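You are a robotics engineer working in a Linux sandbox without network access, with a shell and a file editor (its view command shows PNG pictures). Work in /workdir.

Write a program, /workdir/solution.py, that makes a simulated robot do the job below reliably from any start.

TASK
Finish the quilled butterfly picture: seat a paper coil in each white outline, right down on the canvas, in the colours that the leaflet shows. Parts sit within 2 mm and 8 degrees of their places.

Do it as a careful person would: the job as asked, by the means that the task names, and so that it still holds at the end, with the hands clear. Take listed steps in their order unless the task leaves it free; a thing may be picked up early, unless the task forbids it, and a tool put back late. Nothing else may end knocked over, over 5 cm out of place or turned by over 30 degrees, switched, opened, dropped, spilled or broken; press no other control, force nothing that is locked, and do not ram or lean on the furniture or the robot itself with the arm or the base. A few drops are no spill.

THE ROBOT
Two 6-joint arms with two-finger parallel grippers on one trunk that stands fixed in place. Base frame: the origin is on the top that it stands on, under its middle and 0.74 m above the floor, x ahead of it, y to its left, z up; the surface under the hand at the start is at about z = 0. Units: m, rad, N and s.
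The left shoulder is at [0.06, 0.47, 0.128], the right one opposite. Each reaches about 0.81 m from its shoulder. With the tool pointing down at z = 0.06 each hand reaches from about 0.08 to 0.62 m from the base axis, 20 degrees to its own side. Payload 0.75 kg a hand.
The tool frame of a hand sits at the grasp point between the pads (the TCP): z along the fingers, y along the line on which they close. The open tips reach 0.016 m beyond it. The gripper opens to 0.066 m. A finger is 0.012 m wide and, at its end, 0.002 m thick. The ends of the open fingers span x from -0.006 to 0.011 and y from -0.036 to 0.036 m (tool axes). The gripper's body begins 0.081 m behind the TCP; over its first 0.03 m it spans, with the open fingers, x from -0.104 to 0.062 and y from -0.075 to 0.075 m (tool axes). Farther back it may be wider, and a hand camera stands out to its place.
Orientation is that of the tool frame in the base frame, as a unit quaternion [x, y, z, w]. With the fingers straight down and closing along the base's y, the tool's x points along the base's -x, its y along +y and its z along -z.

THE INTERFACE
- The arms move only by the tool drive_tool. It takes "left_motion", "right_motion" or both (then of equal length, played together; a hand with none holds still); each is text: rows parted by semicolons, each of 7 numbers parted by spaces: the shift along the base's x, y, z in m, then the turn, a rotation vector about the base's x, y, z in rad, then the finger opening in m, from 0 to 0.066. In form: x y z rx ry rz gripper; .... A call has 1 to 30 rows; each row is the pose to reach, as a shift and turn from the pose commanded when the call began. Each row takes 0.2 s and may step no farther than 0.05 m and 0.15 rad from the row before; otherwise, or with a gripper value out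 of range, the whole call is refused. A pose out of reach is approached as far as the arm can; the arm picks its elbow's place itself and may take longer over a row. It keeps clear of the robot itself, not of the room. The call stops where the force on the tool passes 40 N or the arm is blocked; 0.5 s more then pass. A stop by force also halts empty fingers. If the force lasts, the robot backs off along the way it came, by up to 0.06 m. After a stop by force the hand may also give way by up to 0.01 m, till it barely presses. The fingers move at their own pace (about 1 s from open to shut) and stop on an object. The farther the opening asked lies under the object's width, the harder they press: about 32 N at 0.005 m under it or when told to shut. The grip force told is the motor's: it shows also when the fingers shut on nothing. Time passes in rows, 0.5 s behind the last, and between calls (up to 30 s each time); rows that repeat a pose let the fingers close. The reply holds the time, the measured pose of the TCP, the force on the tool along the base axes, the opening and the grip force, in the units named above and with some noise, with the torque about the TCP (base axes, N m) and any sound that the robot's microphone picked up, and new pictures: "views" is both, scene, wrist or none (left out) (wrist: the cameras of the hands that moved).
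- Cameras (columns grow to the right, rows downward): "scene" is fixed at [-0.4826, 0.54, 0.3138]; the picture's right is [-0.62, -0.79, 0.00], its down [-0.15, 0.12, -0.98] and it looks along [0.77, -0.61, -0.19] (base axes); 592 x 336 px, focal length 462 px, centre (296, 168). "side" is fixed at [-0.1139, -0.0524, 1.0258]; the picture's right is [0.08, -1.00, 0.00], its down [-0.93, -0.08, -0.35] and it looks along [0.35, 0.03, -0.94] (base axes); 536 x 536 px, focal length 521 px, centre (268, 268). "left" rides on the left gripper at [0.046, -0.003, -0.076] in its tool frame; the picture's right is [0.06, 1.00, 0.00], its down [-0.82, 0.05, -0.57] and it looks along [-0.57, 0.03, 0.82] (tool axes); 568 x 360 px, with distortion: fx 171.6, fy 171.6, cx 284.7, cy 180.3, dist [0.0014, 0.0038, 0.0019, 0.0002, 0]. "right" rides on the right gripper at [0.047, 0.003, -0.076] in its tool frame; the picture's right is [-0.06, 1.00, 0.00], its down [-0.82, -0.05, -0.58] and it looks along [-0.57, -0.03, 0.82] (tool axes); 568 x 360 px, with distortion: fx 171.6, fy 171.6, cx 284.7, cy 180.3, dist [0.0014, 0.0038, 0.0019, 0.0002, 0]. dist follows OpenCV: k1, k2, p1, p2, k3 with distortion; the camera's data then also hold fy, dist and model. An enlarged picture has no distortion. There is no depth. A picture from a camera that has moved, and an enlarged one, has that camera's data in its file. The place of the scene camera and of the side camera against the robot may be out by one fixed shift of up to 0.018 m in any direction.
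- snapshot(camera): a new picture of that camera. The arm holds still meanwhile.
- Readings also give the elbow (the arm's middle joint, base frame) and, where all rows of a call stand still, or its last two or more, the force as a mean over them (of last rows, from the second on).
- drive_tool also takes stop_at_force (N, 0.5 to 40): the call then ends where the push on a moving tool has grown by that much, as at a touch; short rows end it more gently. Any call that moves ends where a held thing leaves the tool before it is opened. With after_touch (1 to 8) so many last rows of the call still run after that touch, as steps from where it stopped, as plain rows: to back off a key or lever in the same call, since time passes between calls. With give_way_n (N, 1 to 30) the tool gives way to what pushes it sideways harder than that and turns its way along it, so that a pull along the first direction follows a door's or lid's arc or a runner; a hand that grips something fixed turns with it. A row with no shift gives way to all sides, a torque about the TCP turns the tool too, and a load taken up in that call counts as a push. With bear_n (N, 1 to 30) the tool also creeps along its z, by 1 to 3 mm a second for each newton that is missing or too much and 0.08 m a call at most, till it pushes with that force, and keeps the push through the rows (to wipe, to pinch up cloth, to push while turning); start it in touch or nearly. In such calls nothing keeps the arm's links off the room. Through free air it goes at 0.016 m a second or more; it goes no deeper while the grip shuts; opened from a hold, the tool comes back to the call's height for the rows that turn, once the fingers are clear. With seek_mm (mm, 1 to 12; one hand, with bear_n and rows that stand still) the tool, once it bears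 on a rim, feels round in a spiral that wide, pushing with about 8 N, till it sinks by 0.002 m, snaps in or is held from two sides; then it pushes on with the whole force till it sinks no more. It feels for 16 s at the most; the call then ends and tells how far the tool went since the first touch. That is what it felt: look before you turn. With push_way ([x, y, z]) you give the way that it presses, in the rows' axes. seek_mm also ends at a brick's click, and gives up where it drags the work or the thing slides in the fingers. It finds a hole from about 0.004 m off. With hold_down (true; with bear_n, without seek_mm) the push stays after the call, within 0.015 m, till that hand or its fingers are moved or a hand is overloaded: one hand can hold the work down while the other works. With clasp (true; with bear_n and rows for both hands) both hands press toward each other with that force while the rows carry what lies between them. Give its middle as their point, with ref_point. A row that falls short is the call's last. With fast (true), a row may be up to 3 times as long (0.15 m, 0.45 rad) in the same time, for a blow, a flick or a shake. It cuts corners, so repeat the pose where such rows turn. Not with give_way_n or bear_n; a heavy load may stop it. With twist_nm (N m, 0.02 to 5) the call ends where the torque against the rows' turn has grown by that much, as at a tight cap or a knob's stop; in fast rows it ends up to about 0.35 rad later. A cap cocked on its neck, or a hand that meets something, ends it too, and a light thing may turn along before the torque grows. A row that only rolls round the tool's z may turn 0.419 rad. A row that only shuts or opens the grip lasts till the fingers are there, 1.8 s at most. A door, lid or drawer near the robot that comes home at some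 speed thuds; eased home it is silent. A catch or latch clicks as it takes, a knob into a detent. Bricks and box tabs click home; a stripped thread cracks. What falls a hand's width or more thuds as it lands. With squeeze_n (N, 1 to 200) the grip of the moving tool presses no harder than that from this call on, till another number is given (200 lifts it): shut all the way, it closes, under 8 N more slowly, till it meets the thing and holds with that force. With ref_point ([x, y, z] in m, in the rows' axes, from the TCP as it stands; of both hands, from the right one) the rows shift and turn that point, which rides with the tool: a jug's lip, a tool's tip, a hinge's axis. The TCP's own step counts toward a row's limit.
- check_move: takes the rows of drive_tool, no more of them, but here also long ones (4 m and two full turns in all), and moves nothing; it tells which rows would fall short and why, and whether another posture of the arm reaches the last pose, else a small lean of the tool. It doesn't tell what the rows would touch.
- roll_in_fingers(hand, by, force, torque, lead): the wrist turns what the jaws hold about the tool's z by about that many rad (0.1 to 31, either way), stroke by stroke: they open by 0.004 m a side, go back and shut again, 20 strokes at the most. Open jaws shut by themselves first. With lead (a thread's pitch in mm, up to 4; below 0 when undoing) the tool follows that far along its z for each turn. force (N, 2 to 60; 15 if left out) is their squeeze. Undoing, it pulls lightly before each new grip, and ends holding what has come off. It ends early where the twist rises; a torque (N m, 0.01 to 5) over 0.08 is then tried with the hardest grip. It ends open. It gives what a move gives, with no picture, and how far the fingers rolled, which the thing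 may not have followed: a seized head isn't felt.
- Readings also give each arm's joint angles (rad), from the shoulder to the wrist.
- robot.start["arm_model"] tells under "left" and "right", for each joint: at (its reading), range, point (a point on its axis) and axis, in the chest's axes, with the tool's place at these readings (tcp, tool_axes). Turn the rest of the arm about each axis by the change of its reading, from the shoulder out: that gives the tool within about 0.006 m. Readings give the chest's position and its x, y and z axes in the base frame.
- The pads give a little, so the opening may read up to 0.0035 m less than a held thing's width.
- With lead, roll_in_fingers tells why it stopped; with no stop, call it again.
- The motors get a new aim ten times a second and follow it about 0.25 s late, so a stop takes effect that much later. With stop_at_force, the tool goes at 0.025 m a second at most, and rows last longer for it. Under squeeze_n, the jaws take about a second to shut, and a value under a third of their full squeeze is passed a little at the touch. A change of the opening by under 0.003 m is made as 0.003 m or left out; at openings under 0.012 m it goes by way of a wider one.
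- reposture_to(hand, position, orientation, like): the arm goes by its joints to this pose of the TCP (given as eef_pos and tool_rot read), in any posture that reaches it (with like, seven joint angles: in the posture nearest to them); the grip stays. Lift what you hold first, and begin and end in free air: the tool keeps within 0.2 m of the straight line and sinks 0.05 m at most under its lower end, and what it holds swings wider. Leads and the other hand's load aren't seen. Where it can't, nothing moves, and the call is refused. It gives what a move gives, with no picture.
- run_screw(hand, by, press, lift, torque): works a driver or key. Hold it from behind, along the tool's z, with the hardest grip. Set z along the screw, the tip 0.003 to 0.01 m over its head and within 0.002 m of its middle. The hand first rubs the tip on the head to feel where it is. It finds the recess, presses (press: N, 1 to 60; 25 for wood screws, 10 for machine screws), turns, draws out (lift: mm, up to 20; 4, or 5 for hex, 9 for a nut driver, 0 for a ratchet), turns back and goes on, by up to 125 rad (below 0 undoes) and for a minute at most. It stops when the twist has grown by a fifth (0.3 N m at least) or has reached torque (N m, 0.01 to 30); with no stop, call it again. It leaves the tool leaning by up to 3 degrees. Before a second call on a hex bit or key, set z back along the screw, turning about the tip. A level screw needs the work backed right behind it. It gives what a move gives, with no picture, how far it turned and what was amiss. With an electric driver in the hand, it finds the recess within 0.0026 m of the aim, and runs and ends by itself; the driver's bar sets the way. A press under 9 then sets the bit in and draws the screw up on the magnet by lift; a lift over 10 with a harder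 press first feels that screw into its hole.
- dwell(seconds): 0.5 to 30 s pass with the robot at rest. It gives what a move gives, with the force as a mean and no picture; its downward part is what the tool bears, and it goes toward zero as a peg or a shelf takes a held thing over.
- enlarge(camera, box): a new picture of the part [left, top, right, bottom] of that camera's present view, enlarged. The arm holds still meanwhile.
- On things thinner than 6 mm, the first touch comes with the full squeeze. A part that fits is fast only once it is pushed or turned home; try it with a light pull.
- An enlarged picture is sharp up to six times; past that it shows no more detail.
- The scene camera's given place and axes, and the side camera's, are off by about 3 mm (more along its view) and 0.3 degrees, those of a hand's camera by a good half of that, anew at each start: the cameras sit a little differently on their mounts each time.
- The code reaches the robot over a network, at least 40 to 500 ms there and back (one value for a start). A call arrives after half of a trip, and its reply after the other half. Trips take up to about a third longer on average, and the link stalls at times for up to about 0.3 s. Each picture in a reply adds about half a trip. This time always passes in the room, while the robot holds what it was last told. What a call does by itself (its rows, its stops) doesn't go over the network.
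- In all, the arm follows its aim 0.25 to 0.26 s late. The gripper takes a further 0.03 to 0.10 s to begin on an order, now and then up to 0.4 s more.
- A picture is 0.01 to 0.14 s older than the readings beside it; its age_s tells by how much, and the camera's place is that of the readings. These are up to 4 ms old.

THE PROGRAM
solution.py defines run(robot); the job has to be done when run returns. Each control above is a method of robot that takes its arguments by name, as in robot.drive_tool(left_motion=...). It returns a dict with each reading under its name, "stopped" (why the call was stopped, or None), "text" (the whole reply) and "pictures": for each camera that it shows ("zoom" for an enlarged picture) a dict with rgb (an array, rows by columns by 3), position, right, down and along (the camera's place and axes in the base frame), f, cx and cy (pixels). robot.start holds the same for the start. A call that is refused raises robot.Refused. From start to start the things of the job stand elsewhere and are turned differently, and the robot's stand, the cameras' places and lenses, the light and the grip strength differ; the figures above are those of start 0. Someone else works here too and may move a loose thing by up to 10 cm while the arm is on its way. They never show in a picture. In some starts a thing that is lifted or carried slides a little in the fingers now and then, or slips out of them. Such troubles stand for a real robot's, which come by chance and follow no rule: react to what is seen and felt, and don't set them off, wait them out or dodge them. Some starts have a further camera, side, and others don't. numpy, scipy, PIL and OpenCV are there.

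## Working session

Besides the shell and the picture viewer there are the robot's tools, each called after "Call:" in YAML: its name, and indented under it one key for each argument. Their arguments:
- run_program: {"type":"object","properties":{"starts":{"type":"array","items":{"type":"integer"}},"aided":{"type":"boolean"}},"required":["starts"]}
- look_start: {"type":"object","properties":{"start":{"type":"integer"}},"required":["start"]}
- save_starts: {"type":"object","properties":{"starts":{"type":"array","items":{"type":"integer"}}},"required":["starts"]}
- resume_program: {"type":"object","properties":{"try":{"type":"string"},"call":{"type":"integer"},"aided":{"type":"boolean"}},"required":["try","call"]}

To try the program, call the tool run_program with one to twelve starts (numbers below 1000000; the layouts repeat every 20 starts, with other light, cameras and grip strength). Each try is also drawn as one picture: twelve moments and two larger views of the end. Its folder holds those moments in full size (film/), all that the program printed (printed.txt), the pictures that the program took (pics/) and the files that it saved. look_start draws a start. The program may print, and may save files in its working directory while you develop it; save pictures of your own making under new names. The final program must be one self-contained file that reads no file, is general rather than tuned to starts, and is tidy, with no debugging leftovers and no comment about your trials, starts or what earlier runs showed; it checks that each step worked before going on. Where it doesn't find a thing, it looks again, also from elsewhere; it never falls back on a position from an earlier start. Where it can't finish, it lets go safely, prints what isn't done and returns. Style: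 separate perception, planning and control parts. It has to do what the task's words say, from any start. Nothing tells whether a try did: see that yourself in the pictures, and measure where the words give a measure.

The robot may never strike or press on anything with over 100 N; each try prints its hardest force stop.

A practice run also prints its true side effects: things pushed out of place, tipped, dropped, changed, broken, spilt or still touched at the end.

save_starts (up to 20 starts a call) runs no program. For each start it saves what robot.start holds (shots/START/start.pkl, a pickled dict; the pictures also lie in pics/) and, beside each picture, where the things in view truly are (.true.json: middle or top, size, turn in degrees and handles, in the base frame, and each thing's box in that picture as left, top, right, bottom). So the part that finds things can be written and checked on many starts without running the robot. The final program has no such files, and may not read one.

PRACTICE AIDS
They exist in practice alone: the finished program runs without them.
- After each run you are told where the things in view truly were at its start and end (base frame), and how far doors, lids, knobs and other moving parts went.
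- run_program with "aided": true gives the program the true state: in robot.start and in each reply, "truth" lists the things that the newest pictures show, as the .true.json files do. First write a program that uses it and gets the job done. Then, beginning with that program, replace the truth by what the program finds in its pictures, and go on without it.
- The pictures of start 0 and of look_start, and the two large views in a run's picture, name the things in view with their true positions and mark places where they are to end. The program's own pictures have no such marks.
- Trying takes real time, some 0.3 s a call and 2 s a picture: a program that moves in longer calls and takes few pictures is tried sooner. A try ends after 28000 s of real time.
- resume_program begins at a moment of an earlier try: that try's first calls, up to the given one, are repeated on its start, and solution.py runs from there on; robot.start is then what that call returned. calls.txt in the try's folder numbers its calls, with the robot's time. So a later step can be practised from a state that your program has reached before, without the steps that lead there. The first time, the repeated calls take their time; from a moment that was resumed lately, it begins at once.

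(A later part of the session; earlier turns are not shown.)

```bash
cd /workdir && cat src/b_see.py src/c_coil.py
```

```text
# ======================================================================================================
# Perception: pictures and the fit of known shapes to their edges
# ======================================================================================================

def camera_pose(picture):
    axes = np.array([picture['right'], picture['down'], picture['along']]).T
    return rigid(picture['position'], turn_of(axes))


class View:
    """An enlarged picture of a hand camera, with the calibrated poses of that camera and of its tool."""

    def __init__(self, picture, gains, hand, q, camera, tool, opening):
        self.rgb = (picture['rgb'] * gains).astype(np.float32)
        self.focal = float(picture['f'])
        self.centre = np.array([picture['cx'], picture['cy']], float) - 0.5
        self.picture, self.hand, self.q, self.camera, self.tool, self.opening = picture, hand, q, camera, tool, opening
        self.eye = camera[:3, 3]
        self.fingers = self.shadow([carry(tool, finger_corners(side, opening)) for side in (-1, 1)], 1.5 * MM)

    def project(self, points):
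        local = (points - self.eye) @ self.camera[:3, :3]
        return self.centre + self.focal * local[..., :2] / np.maximum(local[..., 2:], 1e-3)

    def cast(self, pixels, z):
        """Where the rays through the pixels meet the level plane at that height."""
        rays = at_height((pixels - self.centre) / self.focal, 1.0) @ self.camera[:3, :3].T
        return self.eye + rays * (z - self.eye[2]) / np.minimum(rays[..., 2:], -1e-3)

    def pixel_size(self, point):
        """The length that one pixel covers at that point."""
        return max((point - self.eye) @ self.camera[:3, 2], 0.01) / self.focal

    def shadow(self, bodies, margin=0.0):
        """Mask of what the convex bodies, given by their corners, cover of the picture."""
        mask = np.zeros(self.rgb.shape[:2], np.uint8)
        for corners in bodies:
            if ((corners - self.eye) @ self.camera[:3, 2]).max() > 0:
                hull = cv2.convexHull(np.round(np.clip(self.project(corners), -2e4, 2e4)).astype(np.int32))
                cv2.fillConvexPoly(mask, hull, 1)
                if margin:
                    width = int(2 * margin / self.pixel_size(corners[0])) + 1
                    cv2.polylines(mask, [hull], True, 1, min(width, 60))
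        return mask > 0

    def sample(self, image, points, outside=0):
        """Values of an image of this view at a grid of points."""
        pixels = np.clip(self.project(points), -1e4, 1e4).astype(np.float32)
        return cv2.remap(image, pixels[..., 0], pixels[..., 1], cv2.INTER_LINEAR, borderValue=outside)

    def shows(self, points):
        """Which of the points lie in the picture and not behind a finger."""
        return self.sample((~self.fingers).astype(np.float32), np.reshape(points, (1, -1, 3)))[0] > 0.99


@dataclass
class Fit:
    pose: np.ndarray
    pivot: np.ndarray
    information: np.ndarray
    visible: int
    matched: int

    @property
    def share(self):
        return self.matched / max(self.visible, 1)


def trace_edges(view, channel, points, normals, up, reach):
    """The sharpest nearby fall of the channel across the contour: its pixel, its direction and its strength."""
    pixels = view.project(points)
    along = view.project(points + 1e-4 * np.cross(normals, up)) - pixels
    across = unit(along[:, ::-1] * (1, -1))
    across *= np.sign(((view.project(points + 1e-4 * normals) - pixels) * across).sum(1))[:, None]
    steps = np.arange(-reach - 1.0, reach + 1.01, 0.5)
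    probes = pixels[:, None] + across[:, None] * steps[:, None]
    profile = map_coordinates(channel, [probes[..., 1], probes[..., 0]], order=1, cval=np.nan)
    fall = np.nan_to_num(profile[:, :-2] - profile[:, 2:])
    steps = steps[1:-1]
    best = (fall * np.exp(-0.5 * (steps / reach) ** 2))[:, 1:-1].argmax(1) + 1
    before, peak, after = (fall[np.arange(len(best)), best + k] for k in (-1, 0, 1))
    between = np.clip(0.5 * (before - after) / np.minimum(before - 2 * peak + after, -1e-6), -1, 1)
    visible = np.isfinite(profile[:, np.abs(np.arange(profile.shape[1]) - 2 * reach - 2) <= 4]).all(1)
    return pixels + across * (steps[best] + 0.5 * between)[:, None], across, np.where(visible, peak, np.nan)


def fit_edges(view, channel, prism, pose, pivot, spread, search, strength, tolerance):
    """Moves a prism from its expected pose onto the falling edges of the channel (NaN where hidden).

    spread says how far it may be shifted and turned about the pivot, search how far off its edges may be
    at first, strength what counts as an edge and tolerance how near an edge has to end up to match."""
    prior = np.diag(np.asarray(spread, float) ** -2)
    pixel = view.pixel_size(pivot)
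    last = max(3, int(round(2 * tolerance / pixel)))
    reaches = np.round(np.geomspace(np.clip(search / pixel, last, 40), last, 6)).astype(int)
    step, fitted = np.zeros(6), pose
    for reach in reaches:
        edge, normals = prism.silhouette(carry(inverse(fitted), view.eye))
        normals = normals @ fitted[:3, :3].T
        pixels, across, fall = trace_edges(view, channel, carry(fitted, edge), normals, fitted[:3, 2], reach)
        visible = np.isfinite(fall)
        found = np.nan_to_num(fall) > strength
        edge, pixels, across = edge[found], pixels[found], across[found]
        for _ in range(4):
            points = carry(fitted, edge)
            local = (points - view.eye) @ view.camera[:3, :3]
            error = ((view.project(points) - pixels) * across).sum(1)
            slope = np.c_[across, -(across * local[:, :2]).sum(1) / local[:, 2]] * view.focal / local[:, 2:]
            slope = slope @ view.camera[:3, :3].T
            jacobian = np.c_[slope, np.cross(points - pivot - step[:3], slope)]
            weight = 1 / (1 + (error / (0.25 * reach)) ** 2) / (reach / 3) ** 2
            information = jacobian.T @ (weight[:, None] * jacobian)
            step = step - np.linalg.solve(information + prior, jacobian.T @ (weight * error) + prior @ step)
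            fitted = nudged(pose, step, pivot)
    matched = np.abs(error) < max(1.0, tolerance / pixel)
    return Fit(fitted, pivot, information, int(visible.sum()), int(matched.sum()))


def masked(channel, hidden, blur=0.6):
    return np.where(hidden, np.nan, cv2.GaussianBlur(channel, (0, 0), blur))


def table_grid(low, high, cell, z):
    """Points of a level map whose rows run along y and whose columns run along x."""
    xs, ys = np.meshgrid(np.arange(low[0], high[0], cell), np.arange(low[1], high[1], cell))
    return at_height(np.stack([xs, ys], -1), z)


# ======================================================================================================
# Perception: the canvas, and the calibration of the arms on it
# ======================================================================================================

CANVAS_BLUE = np.array([0.293, 0.318, 0.389])


def wall_ridges(view):
    """Thin pale lines on a blue or grey ground."""
    smooth = cv2.GaussianBlur(view.rgb, (0, 0), 0.6)
    size = int(np.clip(8 * MM * view.focal / max(view.eye[2], 0.05), 2, 20)) | 1
    ground = cv2.morphologyEx(smooth, cv2.MORPH_OPEN, np.ones((size + 2, size + 2), np.uint8))
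    ridges = smooth.min(2) - ground.min(2)
    return np.clip(ridges - 10, 0, 50) * ((ground[..., 2] > 0.9 * ground[..., 0]) & ~view.fingers)


def match_canvas(view, centre, radius, yaws, heights, cell):
    """The level pose near the centre at which the pattern covers most of the pale lines."""
    ridges, half = wall_ridges(view), int(0.135 / cell)
    size = radius + half * cell
    templates = []
    for yaw in yaws:
        template = np.zeros((2 * half + 1,) * 2, np.float32)
        cells = np.round(WALLS.points @ planar(0, 0, yaw)[:2, :2].T / cell).astype(int) + half
        template[cells[:, 1], cells[:, 0]] = 1
        templates.append(cv2.GaussianBlur(template, (0, 0), 1.0))
    best = (-1.0, None)
    for z in heights:
        grid = table_grid(centre - size, centre + size, cell, WALL_TOP - 2 * MM + z)
        lines = cv2.GaussianBlur(view.sample(ridges, grid), (0, 0), 1.0)
        for yaw, template in zip(yaws, templates):
            scores = cv2.matchTemplate(lines, template, cv2.TM_CCORR) / np.sqrt((lines ** 2).sum() + 1)
            _, score, _, (column, row) = cv2.minMaxLoc(scores)
            if score > best[0]:
                best = (score, planar(*grid[row + half, column + half, :2], yaw, z))
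    return best[1]


def fit_canvas(view, pose, spread, search, bodies=()):
    """The pose of the canvas from the edges of its walls, or None. The bodies may hide some of them."""
    channel = masked(view.rgb[..., 0], view.fingers | view.shadow(bodies, 0.8 * MM))
    walls = carry(pose, at_height(WALLS.points, WALL_TOP))
    shown = view.shows(walls)
    if shown.sum() < 60:
        return None
    pivot = walls[shown].mean(0)
    fit = fit_edges(view, channel, WALLS, pose, pivot, spread, search, 10.0, 0.3 * MM)
    return fit if fit.matched > 40 and fit.share > 0.55 else None


def white_balance(view, canvas):
    """Gains for red, green and blue that give the canvas its known colour."""
    points = carry(canvas, table_grid(-0.45 * CANVAS_SIZE, 0.45 * CANVAS_SIZE, 5 * MM, CANVAS_TOP))
    gains = CANVAS_BLUE / np.median(view.sample(view.rgb, points).reshape(-1, 3)[view.shows(points)], 0)
    return gains / gains.mean()


def spreads(shift, height, tilt, yaw):
    return np.array([shift, shift, height, tilt, tilt, yaw])


class Calibration:
    """Offsets of the joints and of the hand cameras, and the canvas pose, fitted to sightings of the canvas."""
    ARM_SPREAD = np.r_[0.02, 0.02, 0.02, 0.05, 0.04, 0.05, [2 * MM] * 3, [0.003] * 3]
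    CANVAS_SPREAD = np.array([0.2, 0.2, 0.5, 1.5 * MM])
    MODEL_ERROR = spreads(0.4 * MM, 0.4 * MM, 0.003, 0.003)

    def __init__(self, chains, mounts):
        self.chains, self.mounts = chains, mounts
        self.spread = np.r_[self.ARM_SPREAD, self.ARM_SPREAD, self.CANVAS_SPREAD]
        self.expected = np.zeros(len(self.spread))
        self.values = self.expected.copy()
        self.sightings = {hand: [] for hand in HANDS}
        self.gains = {hand: np.ones(3) for hand in HANDS}

    def arm_values(self, hand, values=None):
        return (self.values if values is None else values)[12 * HANDS.index(hand):][:12]

    def offsets(self, hand):
        return self.arm_values(hand)[:6]

    def mount(self, hand, values=None):
        mine = self.arm_values(hand, values)
        return rigid(mine[6:9], mine[9:]) @ self.mounts[hand]

    @property
    def canvas(self):
        return planar(*self.values[24:])

    def view(self, hand, picture, near, opening):
        chain = self.chains[hand]
        q = chain.solve(camera_pose(picture) @ inverse(self.mounts[hand]), near)[0]
        tool = chain.tool(q + self.offsets(hand))
        return View(picture, self.gains[hand], hand, q, tool @ self.mount(hand), tool, opening)

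    def add(self, view, fit):
        if not any(self.sightings.values()):
            self.expected[24:27] = self.values[24:27] = *fit.pose[:2, 3], yaw_of(fit.pose)
        if not self.sightings[view.hand]:
            self.gains[view.hand] = white_balance(view, fit.pose)
        covariance = np.linalg.inv(fit.information + 1e-3 * np.eye(6)) + np.diag(self.MODEL_ERROR ** 2)
        whitening = np.linalg.inv(np.linalg.cholesky(covariance))
        seen = rigid(fit.pivot)
        self.sightings[view.hand].append((view.q, inverse(view.camera) @ seen, inverse(fit.pose) @ seen, whitening))
        self.values = least_squares(self._residuals, self.values, x_scale=self.spread, loss='soft_l1',
                                    f_scale=2.0, max_nfev=12, ftol=1e-4).x

    def _residuals(self, values):
        parts = [(values - self.expected) / self.spread]
        for hand, sightings in self.sightings.items():
            if sightings:
                q, in_camera, on_canvas, whitening = map(np.array, zip(*sightings))
                cameras = self.chains[hand].tool(q + self.arm_values(hand, values)[:6]) @ self.mount(hand, values)
                errors = offset(cameras @ in_camera, planar(*values[24:]) @ on_canvas)
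                parts.append((whitening @ errors[..., None]).ravel())
        return np.concatenate(parts)


def sight_canvas(view, expected, bodies=()):
    """Fits the canvas near its expected pose, or anywhere in front of the robot if there is none."""
    loose = spreads(0.02, 0.02, 0.06, 0.06)
    if expected is None:
        expected = match_canvas(view, np.array([0.28, 0.0]), 0.22, np.radians(np.arange(0, 360, 4)),
                                (-0.015, 0.0, 0.015), 2.5 * MM)
    else:
        fit = fit_canvas(view, expected, loose, 2.5 * MM, bodies)
        if fit and fit.share > 0.7:
            return fit
    pose = match_canvas(view, expected[:2, 3], 0.045, yaw_of(expected) + np.radians(np.arange(-6, 7, 2)),
                        np.arange(-0.024, 0.025, 0.006), 1.5 * MM)
    return fit_canvas(view, pose, loose, 5 * MM, bodies)


# ======================================================================================================
# Perception: coils
# ======================================================================================================

# Shares of red, green and blue in each colour of paper, plain, in glare and in shade, and in what lies round it.
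PAPERS = {'yellow': ((0.495, 0.386, 0.119), (0.42, 0.42, 0.16), (0.53, 0.39, 0.08)),
          'orange': ((0.56, 0.30, 0.14), (0.53, 0.32, 0.15), (0.65, 0.25, 0.10)),
          'pink': ((0.465, 0.225, 0.31), (0.42, 0.25, 0.33), (0.52, 0.19, 0.29)),
          'purple': ((0.33, 0.205, 0.465), (0.345, 0.22, 0.435), (0.32, 0.17, 0.51)),
          'green': ((0.30, 0.49, 0.21), (0.32, 0.47, 0.21), (0.27, 0.56, 0.17))}
GROUNDS = {'canvas': (CANVAS_BLUE,), 'wood': ((0.43, 0.342, 0.228),), 'grey': ((0.335, 0.335, 0.33),),
           'red': ((0.62, 0.17, 0.21),)}


@dataclass(eq=False)
class Coil:
    kind: Kind
    colour: str
    pose: np.ndarray
    doubt: float = 0.0
    failures: int = 0

    @property
    def middle(self):
        return carry(self.pose, (self.kind.centre, 0.0, COIL_HEIGHT / 2))

    def corners(self):
        return carry(self.pose, self.kind.body.corners())

    def distance(self, points):
        local, body = carry(inverse(self.pose), points), self.kind.body
        beside = (local[..., :2] @ body.normals.T - (body.points * body.normals).sum(1)).max(-1)
        return np.maximum(beside, local[..., 2] - COIL_HEIGHT)


def chroma(rgb):
    smooth = cv2.GaussianBlur(rgb, (0, 0), 0.8) + 3
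    return smooth / smooth.sum(-1, keepdims=True)


def colour_distance(shares, shades):
    return np.min([norm(shares - np.float32(shade)) for shade in shades], 0)


def filled(image, pixel):
    """The image with the dark gaps between the turns of a coil closed. pixel is the length that a pixel covers."""
    size = int(np.clip(2.2 * MM / pixel, 2, 24)) | 1
    return cv2.morphologyEx(image, cv2.MORPH_CLOSE, cv2.getStructuringElement(cv2.MORPH_ELLIPSE, (size, size)))


def likenesses(view, pixel):
    """For each colour of paper or ground, a map from 1 where a pixel clearly has it to -1 where it clearly hasn't."""
    shares = chroma(view.rgb)
    distances = {name: colour_distance(shares, shades) for name, shades in {**PAPERS, **GROUNDS}.items()}
    nearest, second = np.sort(list(distances.values()), 0)[:2]
    maps = {name: np.clip((np.where(distance > nearest, nearest, second) - distance) / 0.06, -1, 1)
            for name, distance in distances.items()}
    # Knots in the wood have the hue of orange paper, but they are much darker than their surroundings.
    red = filled(np.clip(view.rgb[..., 0], 1, 255).astype(np.uint8), pixel)
    around = cv2.medianBlur(red, int(np.clip(0.04 / pixel, 9, 201)) | 1)
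    maps['orange'] = np.minimum(maps['orange'], np.maximum(6 * (red / around - 0.62), -1).astype(np.float32))
    return maps


def fit_coil(view, coil, spread, search, bodies=()):
    """The pose of a coil from the border of its colour, starting from its expected pose; None if it isn't there."""
    shares = chroma(view.rgb)
    hidden = view.fingers | view.shadow(bodies)
    inside = shares[view.shadow([coil.corners()]) & ~hidden]
    paper = inside[colour_distance(inside, PAPERS[coil.colour]) < 0.08]
    if len(paper) < 20 + 0.2 * len(inside):
        return None
    likeness = -colour_distance(shares, [*PAPERS[coil.colour], np.median(paper, 0)])
    likeness = np.where(hidden, np.nan, filled(likeness, view.pixel_size(coil.middle)))
    spread = spread if coil.kind.symmetry else np.r_[spread[:5], 0.001]
    fit = fit_edges(view, likeness, coil.kind.body, coil.pose, coil.middle, spread, search, 0.012, 0.5 * MM)
    return fit if fit.matched > 12 and fit.share > 0.6 else None


def paper_contrast(view, colour):
    """A channel that is linear in the picture's values, so that blur does not shift its edges, and in which only
    this colour of paper stands out from white and from the canvas."""
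    white = np.full(3, 1 / 3)
    clutter = 10 * np.outer(white, white) + np.outer(CANVAS_BLUE, CANVAS_BLUE) + 3e-4 * np.eye(3)
    weights = unit(np.linalg.solve(clutter, PAPERS[colour][0] - white))
    return cv2.GaussianBlur(view.rgb @ weights.astype(np.float32), (0, 0), 0.8)


def match_shape(view, likeness, hidden, kind, point):
    """The upright pose near the point at which a coil of this kind covers its colour best, and how well (up to 1)."""
    cell, half = 0.8 * MM, 52
    grid = table_grid(point[:2] - 70.5 * cell, point[:2] + 70 * cell, cell, point[2])
    seen = view.sample((~hidden).astype(np.float32), grid)
    paper = cv2.morphologyEx(view.sample(likeness, grid, -1), cv2.MORPH_CLOSE, np.ones((3, 3), np.uint8)) * seen
    blurred = cv2.GaussianBlur(paper, (0, 0), 1.5)
    best = (-np.inf,)
    for yaw in np.arange(0, 2 * np.pi / kind.symmetry, 0.08) if kind.symmetry else [0.0]:
        pose = planar(*point[:2], yaw, point[2] - COIL_HEIGHT / 2) @ rigid((-kind.centre, 0.0, 0.0))
        corners = (view.cast(view.project(carry(pose, kind.body.corners())), point[2]) - point)[:, :2] / cell + half
        shape = np.zeros((2 * half + 1,) * 2, np.uint8)
        cv2.fillConvexPoly(shape, cv2.convexHull(np.round(16 * corners).astype(np.int32)), 1, shift=4)
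        _, score, _, place = cv2.minMaxLoc(cv2.matchTemplate(blurred, shape.astype(np.float32), cv2.TM_CCORR))
        if score > best[0]:
            best = (score, pose, shape, place)
    _, pose, shape, (column, row) = best
    paper, seen = (image[row:row + len(shape), column:column + len(shape)] for image in (paper, seen))
    beside = cv2.distanceTransform(1 - shape, cv2.DIST_L2, 3) * cell
    quality = paper[shape > 0].mean() - paper[(beside > 2 * MM) & (beside < 6 * MM)].clip(0).mean()
    return rigid(grid[row + half, column + half] - point) @ pose, quality * (seen[beside < 2 * MM].mean() > 0.93)


def shows_paper(view, coil):
    """Whether there is paper of the coil's colour where the coil is thought to be."""
    inside = chroma(view.rgb)[view.shadow([coil.corners()])]
    return (colour_distance(inside, PAPERS[coil.colour]) < 0.06).mean() > 0.3


def find_coils(view, wanted, ground, bodies=()):
    """The coils of the wanted kinds and colours that the view shows whole.

    ground gives the height of what lies under a point, and the bodies hide what is behind them."""
    hidden = view.fingers | view.shadow(bodies, 3 * MM)
    typical = view.pixel_size(view.cast(np.flip(hidden.shape) * (0.5, 0.3), COIL_HEIGHT))
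    maps, found = likenesses(view, typical), []
    for colour in {colour for _, colour in wanted}:
        mask = filled(((maps[colour] > 0.3) & ~hidden).astype(np.uint8), typical)
        _, _, stats, centroids = cv2.connectedComponentsWithStats(mask)
        for area, centroid in zip(stats[1:, cv2.CC_STAT_AREA], centroids[1:]):
            point = view.cast(centroid, ground(view.cast(centroid, CANVAS_TOP + COIL_HEIGHT / 2)) + COIL_HEIGHT / 2)
            pixel = view.pixel_size(point)
            if area * pixel ** 2 < 120 * MM ** 2 or pixel > 1.8 * MM or view.eye[2] < 0.55 * norm(view.eye - point):
                continue
            matches = [(*match_shape(view, maps[colour], hidden, kind, point), kind)
                       for kind, its_colour in wanted if its_colour == colour]
            pose, quality, kind = max(matches, key=lambda match: match[1])
            if quality > 0.25:
                coil = Coil(kind, colour, pose)
                fit = fit_coil(view, coil, spreads(2 * MM, 0.5 * MM, 0.003, 0.1), 2.5 * MM, bodies)
                pose = levelled(fit.pose, pose[2, 3]) if fit else pose
                found.append(Coil(kind, colour, pose, pixel / quality ** 2))
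    return found
```

```bash
cd /workdir && cat src/c1_leaflet.py src/c2_scene.py src/d_plan.py
```

```text
# ======================================================================================================
# Perception: the leaflet
# ======================================================================================================

def blue_print(view, canvas):
    """The border of the largest blue area other than the canvas, or None."""
    half = CANVAS_SIZE / 2
    slab = carry(canvas, box_corners((-half[0], half[0]), (-half[1], half[1]), (0.0, CANVAS_TOP)))
    shares = chroma(view.rgb)
    blue = (shares[..., 2] > shares[..., 0] + 0.06) & (shares[..., 1] > shares[..., 0]) & ~view.shadow([slab], 0.01)
    blue = cv2.morphologyEx((blue & ~view.fingers).astype(np.uint8), cv2.MORPH_OPEN, np.ones((3, 3), np.uint8))
    borders = cv2.findContours(blue, cv2.RETR_EXTERNAL, cv2.CHAIN_APPROX_NONE)[0]
    border = max(borders, key=cv2.contourArea, default=None)
    return cv2.convexHull(border)[:, 0] if border is not None and cv2.contourArea(border) > 600 else None


def print_corners(view, border):
    """The four corners of the print, from its lower left one on and counter-clockwise, or None."""
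    corners = cv2.approxPolyDP(border, 0.025 * cv2.arcLength(border, True), True)[:, 0].astype(np.float32)
    if len(corners) != 4 or cv2.contourArea(corners) < 0.94 * cv2.contourArea(border):
        return None
    if cv2.contourArea(corners, oriented=True) > 0:
        corners = corners[::-1]
    heights = unit(at_height((corners - view.centre) / view.focal, 1.0)) @ view.camera[2, :3]
    return np.roll(corners, -np.argmin(heights + np.roll(heights, -1)), 0)


def fit_leaflet(view, corners):
    """Where the leaflet stands on the table."""
    def misses(place):
        drawn = at_height(PRINT_SCALE * CANVAS_CORNERS, 0.0)
        return (view.project(carry(planar(*place) @ PRINT_POSE, drawn)) - corners).ravel()

    guess = view.cast(corners.mean(0), PRINT_POSE[2, 3])
    return planar(*least_squares(misses, (*guess[:2], -np.pi / 2), x_scale=(0.01, 0.01, 0.1)).x)


def read_leaflet(view, border):
    """The leaflet's pose and the colour that it shows for each outline, or None if the print is not seen whole."""
    corners = print_corners(view, border)
    cut = cv2.dilate(np.pad(view.fingers[1:-1, 1:-1], 1, constant_values=True).astype(np.uint8), None)
    if corners is None or cut[border[:, 1], border[:, 0]].any():
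        return None
    homography = cv2.getPerspectiveTransform(np.float32(CANVAS_CORNERS), corners)
    shares, colours = chroma(view.rgb), []
    for kind, pose in PATTERN:
        inside = carry(pose, at_height(0.5 * kind.body.points, 0.0))[None, :, :2]
        pixels = cv2.perspectiveTransform(inside, homography).astype(np.float32)
        samples = cv2.remap(shares, pixels[..., 0], pixels[..., 1], cv2.INTER_LINEAR)[0]
        distances = [colour_distance(samples, shades) for shades in (*PAPERS.values(), *GROUNDS.values())]
        votes = np.bincount(np.argmin(distances, 0), minlength=len(distances))[:len(PAPERS)]
        if votes.max() < 0.8 * len(samples):
            return None
        colours.append(list(PAPERS)[votes.argmax()])
    return fit_leaflet(view, corners), colours


# ======================================================================================================
# What is known of the table
# ======================================================================================================

@dataclass(eq=False)
class Outline:
    kind: Kind
    pose: np.ndarray
    colour: str = None
    coil: Coil = None

    def takes(self, coil):
        return (coil.kind, coil.colour) == (self.kind, self.colour)


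@dataclass
class Scene:
    calibration: Calibration
    outlines: list = field(default_factory=lambda: [Outline(kind, pose) for kind, pose in PATTERN])
    coils: list = field(default_factory=list)
    leaflet: np.ndarray = None

    def place_of(self, outline):
        return self.calibration.canvas @ outline.pose

    def wanted(self):
        return {(outline.kind, outline.colour) for outline in self.outlines}

    def seated(self):
        return [outline.coil for outline in self.outlines if outline.coil]

    def loose(self):
        return [coil for coil in self.coils if coil not in self.seated()]

    def open_outlines(self):
        return [outline for outline in self.outlines if not outline.coil]

    def lacking(self):
        """The open outlines for which no coil is known."""
        spare, lacking = self.loose(), []
        for outline in self.open_outlines():
            coil = next((coil for coil in spare if outline.takes(coil)), None)
            spare.remove(coil) if coil else lacking.append(outline)
        return lacking

    def screens(self):
        return [] if self.leaflet is None else [carry(self.leaflet, LEAFLET_CORNERS)]

    def update(self, view):
        """Takes in the coils that the view shows, and forgets loose ones that are no longer where they were."""
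        confirmed = []
        for seen in find_coils(view, self.wanted(), self.ground, self.screens()):
            alike = [coil for coil in self.coils if (coil.kind, coil.colour) == (seen.kind, seen.colour)]
            known = min(alike, key=lambda coil: norm(coil.middle - seen.middle), default=None)
            if known is None or norm(known.middle - seen.middle) > 0.022:
                self.coils.append(seen)
            elif known in self.loose() and seen.doubt < 1.5 * known.doubt:
                known.pose, known.doubt = seen.pose, seen.doubt
            confirmed += [seen, known] if known and norm(known.middle - seen.middle) <= 0.022 else [seen]
        for coil in self.loose():
            if (coil not in confirmed and view.pixel_size(coil.middle) < 1.2 * MM and view.shows(coil.corners()).all()
                    and not shows_paper(view, coil)):
                self.coils.remove(coil)
        return confirmed

    def ground(self, point):
        """The height of the table, the frame or the canvas under the point."""
        canvas = self.calibration.canvas
        beyond = (np.abs(carry(inverse(canvas), point)[:2]) - CANVAS_SIZE / 2).max()
        return canvas[2, 3] + (CANVAS_TOP if beyond < 0 else FRAME_TOP if beyond < FRAME_WIDTH else 0.0)

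    def fixtures(self):
        """The canvas and the leaflet as solids."""
        if not any(self.calibration.sightings.values()):
            return []
        half, outer = CANVAS_SIZE / 2, CANVAS_SIZE / 2 + FRAME_WIDTH
        boxes = [box_corners((-half[0], half[0]), (-half[1], half[1]), (0.0, CANVAS_TOP)),
                 box_corners((-outer[0], outer[0]), (-outer[1], outer[1]), (0.0, FRAME_TOP))]
        solids = [solid(carry(self.calibration.canvas, box)) for box in boxes]
        return solids + ([] if self.leaflet is None else [solid(carry(self.leaflet, LEAFLET_CORNERS))])

    def free_spots(self, coil):
        """Places on the table or on the bare canvas with room for the coil and the fingers, from the middle out."""
        spots = table_grid((0.1, -0.3), (0.45, 0.3), 0.01, 0.0).reshape(-1, 3)
        local = carry(inverse(self.calibration.canvas), spots)[:, :2]
        beyond = (np.abs(local) - CANVAS_SIZE / 2).max(1)
        walls = norm(local[:, None] - np.vstack([WALLS.points[::4], TRIMMINGS])).min(1)
        radius = norm(coil.kind.body.points).max() + 4 * MM
        spots[:, 2] = np.where(beyond < 0, CANVAS_TOP, 0.0) + self.calibration.canvas[2, 3] * (beyond < 0)
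        free = np.where(beyond < 0, (walls > radius) & (beyond < -0.02), beyond > FRAME_WIDTH + radius)
        for faces in self.fixtures()[2:]:
            free &= distance_to(faces, spots) > radius + 0.01
        for other in self.coils:
            if other is not coil:
                free &= other.distance(spots + (0, 0, 0.005)) > radius + 0.006
        chosen = []
        for spot in spots[free][np.argsort(norm(spots[free, :2] - (0.27, 0.0)))]:
            if len(chosen) < 24 and all(norm(spot - other) > 0.045 for other in chosen):
                chosen.append(spot)
        return np.array(chosen)


# ======================================================================================================
# Planning: what is in the way, and which postures are good
# ======================================================================================================

def solid(corners):
    """The faces of the convex hull of the corners, as rows of outward normal and offset."""
    return np.unique(ConvexHull(corners).equations.round(6), axis=0)


def post(foot, top, radius):
    ring = radius * at_height(heading(np.arange(10) * np.pi / 5), 0.0)
    return solid(np.vstack([ring + foot, ring + top]))


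def distance_to(faces, points):
    return (points @ faces[:, :3].T + faces[:, 3]).max(-1)


def along_edges(corners, count):
    """Points on the closed line through the corners."""
    corners = np.array(corners, float)
    return np.linspace(corners, np.roll(corners, -1, 0), count, endpoint=False).reshape(-1, 3)


TRUNK = [post((0, 0, -0.01), (0, 0, 0.085), 0.05), post((0, 0, 0.07), (-0.1, 0, 0.5), 0.028)]
HAND_BODY = np.vstack([
    along_edges([(-0.03, -0.075, -0.081), (0.03, -0.075, -0.081), (0.03, 0.075, -0.081), (-0.03, 0.075, -0.081)], 5),
    along_edges([(-0.104, -0.025, -0.085), (-0.06, -0.025, -0.081), (-0.06, 0.025, -0.081), (-0.104, 0.025, -0.085)], 2),
    box_corners((0.04,), (-0.016, 0.0, 0.016), (-0.066,)), box_corners((0.062,), (-0.016, 0.0, 0.016), (-0.075, -0.11)),
    box_corners((-0.03, 0.03), (-0.075, 0.075), (-0.111,)), box_corners((-0.104,), (-0.025, 0.025), (-0.14,)),
    box_corners((-0.04, 0.04), (-0.04, 0.04), (-0.16, -0.23))])
FINGER = np.vstack([np.linspace((x0, y0, TIP_LENGTH), (x1, y1, -0.058), 7)
                    for x0, x1 in ((-0.005, -0.024), (0.007, 0.026)) for y0, y1 in ((0.0, 0.0), (0.002, 0.034))])
SWING_LIMITS = np.radians([-64.0, 76.2])
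FOREARM_RADIUS = 0.04
TRAVEL_HEIGHT = 0.048
NO_WAY = 1e3


class Space:
    """Judges true postures of the arms against what stands on the table."""

    def __init__(self, scene, calibration):
        self.scene, self.calibration = scene, calibration

    def clearance(self, hand, q, opening, spare=None):
        """The least distance of the fingers, and of the rest of the hand and the forearm, from anything."""
        chain = self.calibration.chains[hand]
        tool, joints, _ = chain.frames(q)
        half = np.broadcast_to(opening, q.shape[:-1])[..., None, None] / 2 * (0, 1, 0)
        fingers = carry(tool, np.concatenate([FINGER + half, (FINGER + half) * (1, -1, 1)], -2))
        forearm = np.moveaxis(np.linspace(joints[..., 4, :], joints[..., 2, :], 6)[:4], 0, -2)
        points = np.concatenate([fingers, carry(tool, HAND_BODY), forearm], -2)
        x, y = chain.shoulder[:2]
        mount = [post((x, y, -0.01), (x, y, 0.012), 0.115), post((x, y, 0.0), (x, y, 0.2), 0.068)]
        distance = points[..., 2].copy()
        for faces in TRUNK + mount + self.scene.fixtures():
            distance = np.minimum(distance, distance_to(faces, points))
        for coil in self.scene.coils:
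            if coil is not spare:
                near = norm(points - coil.pose[:3, 3]) < 0.06
                distance[near] = np.minimum(distance[near], coil.distance(points[near]))
        distance[..., -4:] -= FOREARM_RADIUS
        return distance[..., :2 * len(FINGER)].min(-1), distance[..., 2 * len(FINGER):].min(-1)

    def strain(self, hand, q):
        """A cost that grows toward the joints' limits and toward the stretched elbow and wrist."""
        chain = self.calibration.chains[hand]
        read = q - self.calibration.offsets(hand)
        room = np.minimum(read - chain.limits[:, 0], chain.limits[:, 1] - read)
        room[..., 0] = 8 * np.minimum(read[..., 0] - SWING_LIMITS[0], SWING_LIMITS[1] - read[..., 0]) + 0.08
        room[..., 2] = np.minimum(room[..., 2], read[..., 2] - 0.5)
        room[..., 4] = np.minimum(room[..., 4], read[..., 4] - 0.2)
        return np.where(room.min(-1) > 0.08, (np.clip(1 - room / 0.35, 0, 1) ** 2).sum(-1), NO_WAY)

    def rate(self, hand, poses, opening, spare=None, margin=0.0):
        """The posture for each tool pose, and its cost."""
        q, reached = self.calibration.chains[hand].solve(poses)
        cost = np.where(reached, self.strain(hand, q), NO_WAY)
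        fit = cost < NO_WAY
        fingers, body = self.clearance(hand, q[fit], np.broadcast_to(opening, fit.shape)[fit], spare)
        cost[fit] += np.where((fingers > 1 * MM + margin) & (body > 3 * MM + margin),
                              4 * np.clip(1 - (body - margin) / 0.02, 0, 1) ** 2, NO_WAY)
        return q, cost

    def sweep(self, hand, first, last, count=10):
        """Postures from first to last, with the tool's height and its distance from the shoulder running evenly."""
        chain = self.calibration.chains[hand]
        q = np.linspace(first, last, count)
        tools = chain.tool(q)
        arms = tools[:, :2, 3] - chain.shoulder[:2]
        tools[:, :2, 3] = chain.shoulder[:2] + unit(arms) * np.linspace(norm(arms[0]), norm(arms[-1]), count)[:, None]
        tools[:, 2, 3] = np.linspace(tools[0, 2, 3], tools[-1, 2, 3], count)
        even, reached = chain.solve(tools, q)
        good = reached.all() and (self.strain(hand, even[1:-1]) < NO_WAY).all()
        return even if good else q

    def route(self, hand, first, last, opening, spare=None):
        """Postures that lead clear of everything from first to last, as well as can be."""
        chain = self.calibration.chains[hand]
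        side = np.sign(chain.shoulder[1])
        hub = chain.solve(hand_pose(np.array([0.25, 0.22 * side, 0.13]), 0.0))[0]
        hub[5] = (first[5] + last[5]) / 2

        def lifted(q, height):
            above, reached = chain.solve(raised(chain.tool(q), height), q)
            return above if reached else q

        ends = np.minimum(*self.clearance(hand, np.array([first, last]), opening, spare))
        wanted, best = min(0.015, ends.min() - 2 * MM), (-np.inf, None)
        for height, via in ((0.0, []), (0.03, []), (0.08, []), (0.0, [hub]), (0.06, [hub])):
            stops = [first] + ([lifted(first, height)] + via + [lifted(last, height)] if height else via) + [last]
            way = np.vstack([self.sweep(hand, a, b, int(np.abs(a - b).max() / 0.12) + 3)[1:]
                             for a, b in zip(stops, stops[1:])])
            clear = np.minimum(*self.clearance(hand, way, opening, spare)).min()
            if clear >= wanted:
                return way
            best = max(best, (clear, way), key=lambda option: option[0])
        return best[1] if best[0] > 0 else None

    def viewpoints(self, hand, point, distance, yaw=None, lean=0.0, opening=FULL_OPENING, near=None):
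        """Postures, best first, from which the hand camera sees the point clear of the fingers."""
        yaws, leans = (grid.ravel() for grid in np.meshgrid(np.arange(-12, 12) * np.pi / 12, np.arange(-3, 9) * 0.15))
        sight = self.calibration.mount(hand)[:3, 3] + distance * np.array([-np.sin(0.11), 0.0, np.cos(0.11)])
        poses = np.array([hand_pose(point, *turn) for turn in zip(yaws, leans)]) @ rigid(-sight)
        q, cost = self.rate(hand, poses, opening, margin=0.02)
        cost += 6 * (leans - lean) ** 2
        if yaw is not None:
            cost += 2 * wrap(yaws - yaw) ** 2
        if near is not None:
            cost += 0.1 * np.abs(q - near).max(-1)
        return [q[i] for i in np.argsort(cost)[:5] if cost[i] < NO_WAY]


# ======================================================================================================
# Planning: grasps, and which coil goes where
# ======================================================================================================

@dataclass(eq=False)
class Grasp:
    """A way to hold a coil: the tool's pose in the coil's frame, and the opening that clears the coil."""
    grip: np.ndarray
    opening: float
    cost: float


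def make_grasp(kind, yaw, lean, tip_height, cost, lengthwise=False):
    """The pads meet the coil where it is widest, or at its two ends; the fingers end tip_height over its foot."""
    middle = np.array([kind.centre if lengthwise else 0.0, 0.0, 0.0])
    grip = hand_pose(middle, yaw, lean) @ rigid((-0.001 - 0.005 * np.sin(lean), 0.0, 3.5 * MM - TIP_LENGTH))
    grip = raised(grip, tip_height - carry(grip, FINGER)[:, 2].min())
    span = 2 * np.abs(carry(inverse(grip), kind.body.corners())[:, 1]).max()
    return Grasp(grip, min(span + 0.013, FULL_OPENING), cost + 5 * lean ** 2)


def seating_grasps(kind):
    """Grasps that leave the lower half of the coil free to enter its outline."""
    leans = (-0.5, -0.4, -0.3, -0.15, 0.0, 0.15, 0.3, 0.4, 0.5)
    across = (0.0, np.pi) if kind.symmetry else np.arange(8) * np.pi / 4
    grasps = [make_grasp(kind, yaw, lean, 8 * MM, 0.0) for yaw in across for lean in leans]
    if kind.symmetry:
        grasps += [make_grasp(kind, yaw, lean, 8 * MM, 5.0, True) for yaw in (-np.pi / 2, np.pi / 2) for lean in leans]
    return grasps


def fetching_grasps(kind):
    """Grasps that only have to bring a coil to a better place. Askew ones turn the coil as they close."""
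    leans = np.r_[-0.6:0.61:0.15, 0.68:1.01:0.04]
    if not kind.symmetry:
        return [make_grasp(kind, yaw, lean, 5.5 * MM, 0.0) for yaw in np.arange(12) * np.pi / 6 for lean in leans]
    askew = np.arange(-4, 5) * (0.1 if kind is LEAF else 0.19)
    return ([make_grasp(kind, side + turn, lean, 5.5 * MM, 8 * turn ** 2 * (3 if kind is LEAF else 1))
             for side in (0.0, np.pi) for turn in askew for lean in leans]
            + [make_grasp(kind, side + turn, lean, 5.5 * MM, 3.0 + 20 * turn ** 2, True)
               for side in (-np.pi / 2, np.pi / 2) for turn in (-0.15, 0.0, 0.15) for lean in leans])


SEATING_GRASPS = {kind: seating_grasps(kind) for kind in KINDS}
FETCHING_GRASPS = {kind: fetching_grasps(kind) for kind in KINDS}


def equivalents(kind):
    """The turns that leave a coil of this kind looking the same."""
    count = kind.symmetry or 8
    return np.array([planar(0, 0, 2 * np.pi * k / count) for k in range(count)])


@dataclass
class Move:
    """One hand takes a coil and sets it down at the goal, which is an outline or a place on the way to it."""
    cost: float
    coil: object
    hand: str
    grasp: Grasp
    goal: np.ndarray
    outline: object = None


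class Planner:
    RELAY_COST = 2.0

    def __init__(self, scene, space):
        self.scene, self.space = scene, space

    def costs(self, hand, grasps, poses, coil, release=False):
        """The cost of each grasp (rows) on the coil at each pose (columns), with room to rise from it."""
        tools = poses[None] @ np.array([grasp.grip for grasp in grasps])[:, None]
        openings = np.array([grasp.opening - release * 0.005 for grasp in grasps])[:, None]
        q, cost = self.space.rate(hand, tools, openings, coil)
        fit = cost < NO_WAY
        if fit.any():
            tools[..., 2, 3] += np.maximum(TRAVEL_HEIGHT - poses[:, 2, 3], 0.02)
            above, reached = self.space.calibration.chains[hand].solve(tools[fit], q[fit])
            cost[fit] += np.where(reached, 0.5 * self.space.strain(hand, above), NO_WAY)
        return np.where(cost < NO_WAY / 2, cost, NO_WAY)

    def seatings(self, coil, outline):
        """For each hand, the cost of each seating grasp at the outline and the pose in which it seats the coil."""
        goals = self.scene.place_of(outline) @ equivalents(coil.kind)
        grasps = SEATING_GRASPS[coil.kind]
        table = {}
        for hand in HANDS:
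            cost = self.costs(hand, grasps, goals, coil, release=True)
            table[hand] = (cost.min(1) + [grasp.cost for grasp in grasps], goals[cost.argmin(1)])
        return table

    def direct_moves(self, coil, outline):
        grasps = SEATING_GRASPS[coil.kind]
        moves = []
        for hand, (seat, goals) in self.seatings(coil, outline).items():
            cost = seat + self.costs(hand, grasps, coil.pose[None], coil)[:, 0]
            moves += [Move(cost[i], coil, hand, grasps[i], goals[i], outline) for i in np.flatnonzero(cost < NO_WAY)]
        return sorted(moves, key=lambda move: move.cost)

    def relay_moves(self, coil, outline):
        """Moves to a free place from which the coil can be seated, or failing that, to one nearer the middle."""
        spots = self.scene.free_spots(coil)
        if not len(spots):
            return []
        poses = np.array([planar(x, y, yaw, z) for x, y, z in spots for yaw in np.arange(12) * np.pi / 6])
        onward = 30 + 50 * norm(poses[:, :2, 3] - (0.27, 0.0))
        for hand, (seat, _) in self.seatings(coil, outline).items():
            best = [i for i in np.argsort(seat)[:4] if seat[i] < NO_WAY]
            if best:
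                again = self.costs(hand, [SEATING_GRASPS[coil.kind][i] for i in best], poses, coil)
                onward = np.minimum(onward, (again + seat[best, None]).min(0))
        grasps = FETCHING_GRASPS[coil.kind]
        moves = []
        for hand in HANDS:
            take = self.costs(hand, grasps, coil.pose[None], coil)[:, 0] + [grasp.cost for grasp in grasps]
            best = [i for i in np.argsort(take)[:6] if take[i] < NO_WAY]
            if best:
                cost = self.costs(hand, [grasps[i] for i in best], poses, coil, release=True) + take[best, None]
                cost += onward + self.RELAY_COST + 10 * poses[:, 2, 3] + norm(poses[:, :2, 3] - coil.pose[:2, 3])
                moves += [Move(row.min(), coil, hand, grasps[i], poses[row.argmin()])
                          for i, row in zip(best, cost) if row.min() < NO_WAY]
        return moves

    def next_moves(self, coils, outlines):
        """Pairs coils with outlines and gives, best first, the moves for the pair that is easiest now."""
        direct = {(i, j): self.direct_moves(coil, outline)
                  for i, coil in enumerate(coils) for j, outline in enumerate(outlines) if outline.takes(coil)}
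        costs = np.full((len(coils), len(outlines)), NO_WAY)
        for (i, j), moves in direct.items():
            costs[i, j] = min(moves[0].cost if moves else NO_WAY, self.RELAY_COST + 1) + 10 * coils[i].failures
        pairs = [pair for pair in zip(*linear_sum_assignment(costs)) if pair in direct]
        for i, j in sorted(pairs, key=lambda pair: costs[pair]):
            moves = direct[i, j]
            if not moves or moves[0].cost > self.RELAY_COST:
                moves = moves + self.relay_moves(coils[i], outlines[j])
            yield from sorted(moves, key=lambda move: move.cost)[:8]
```

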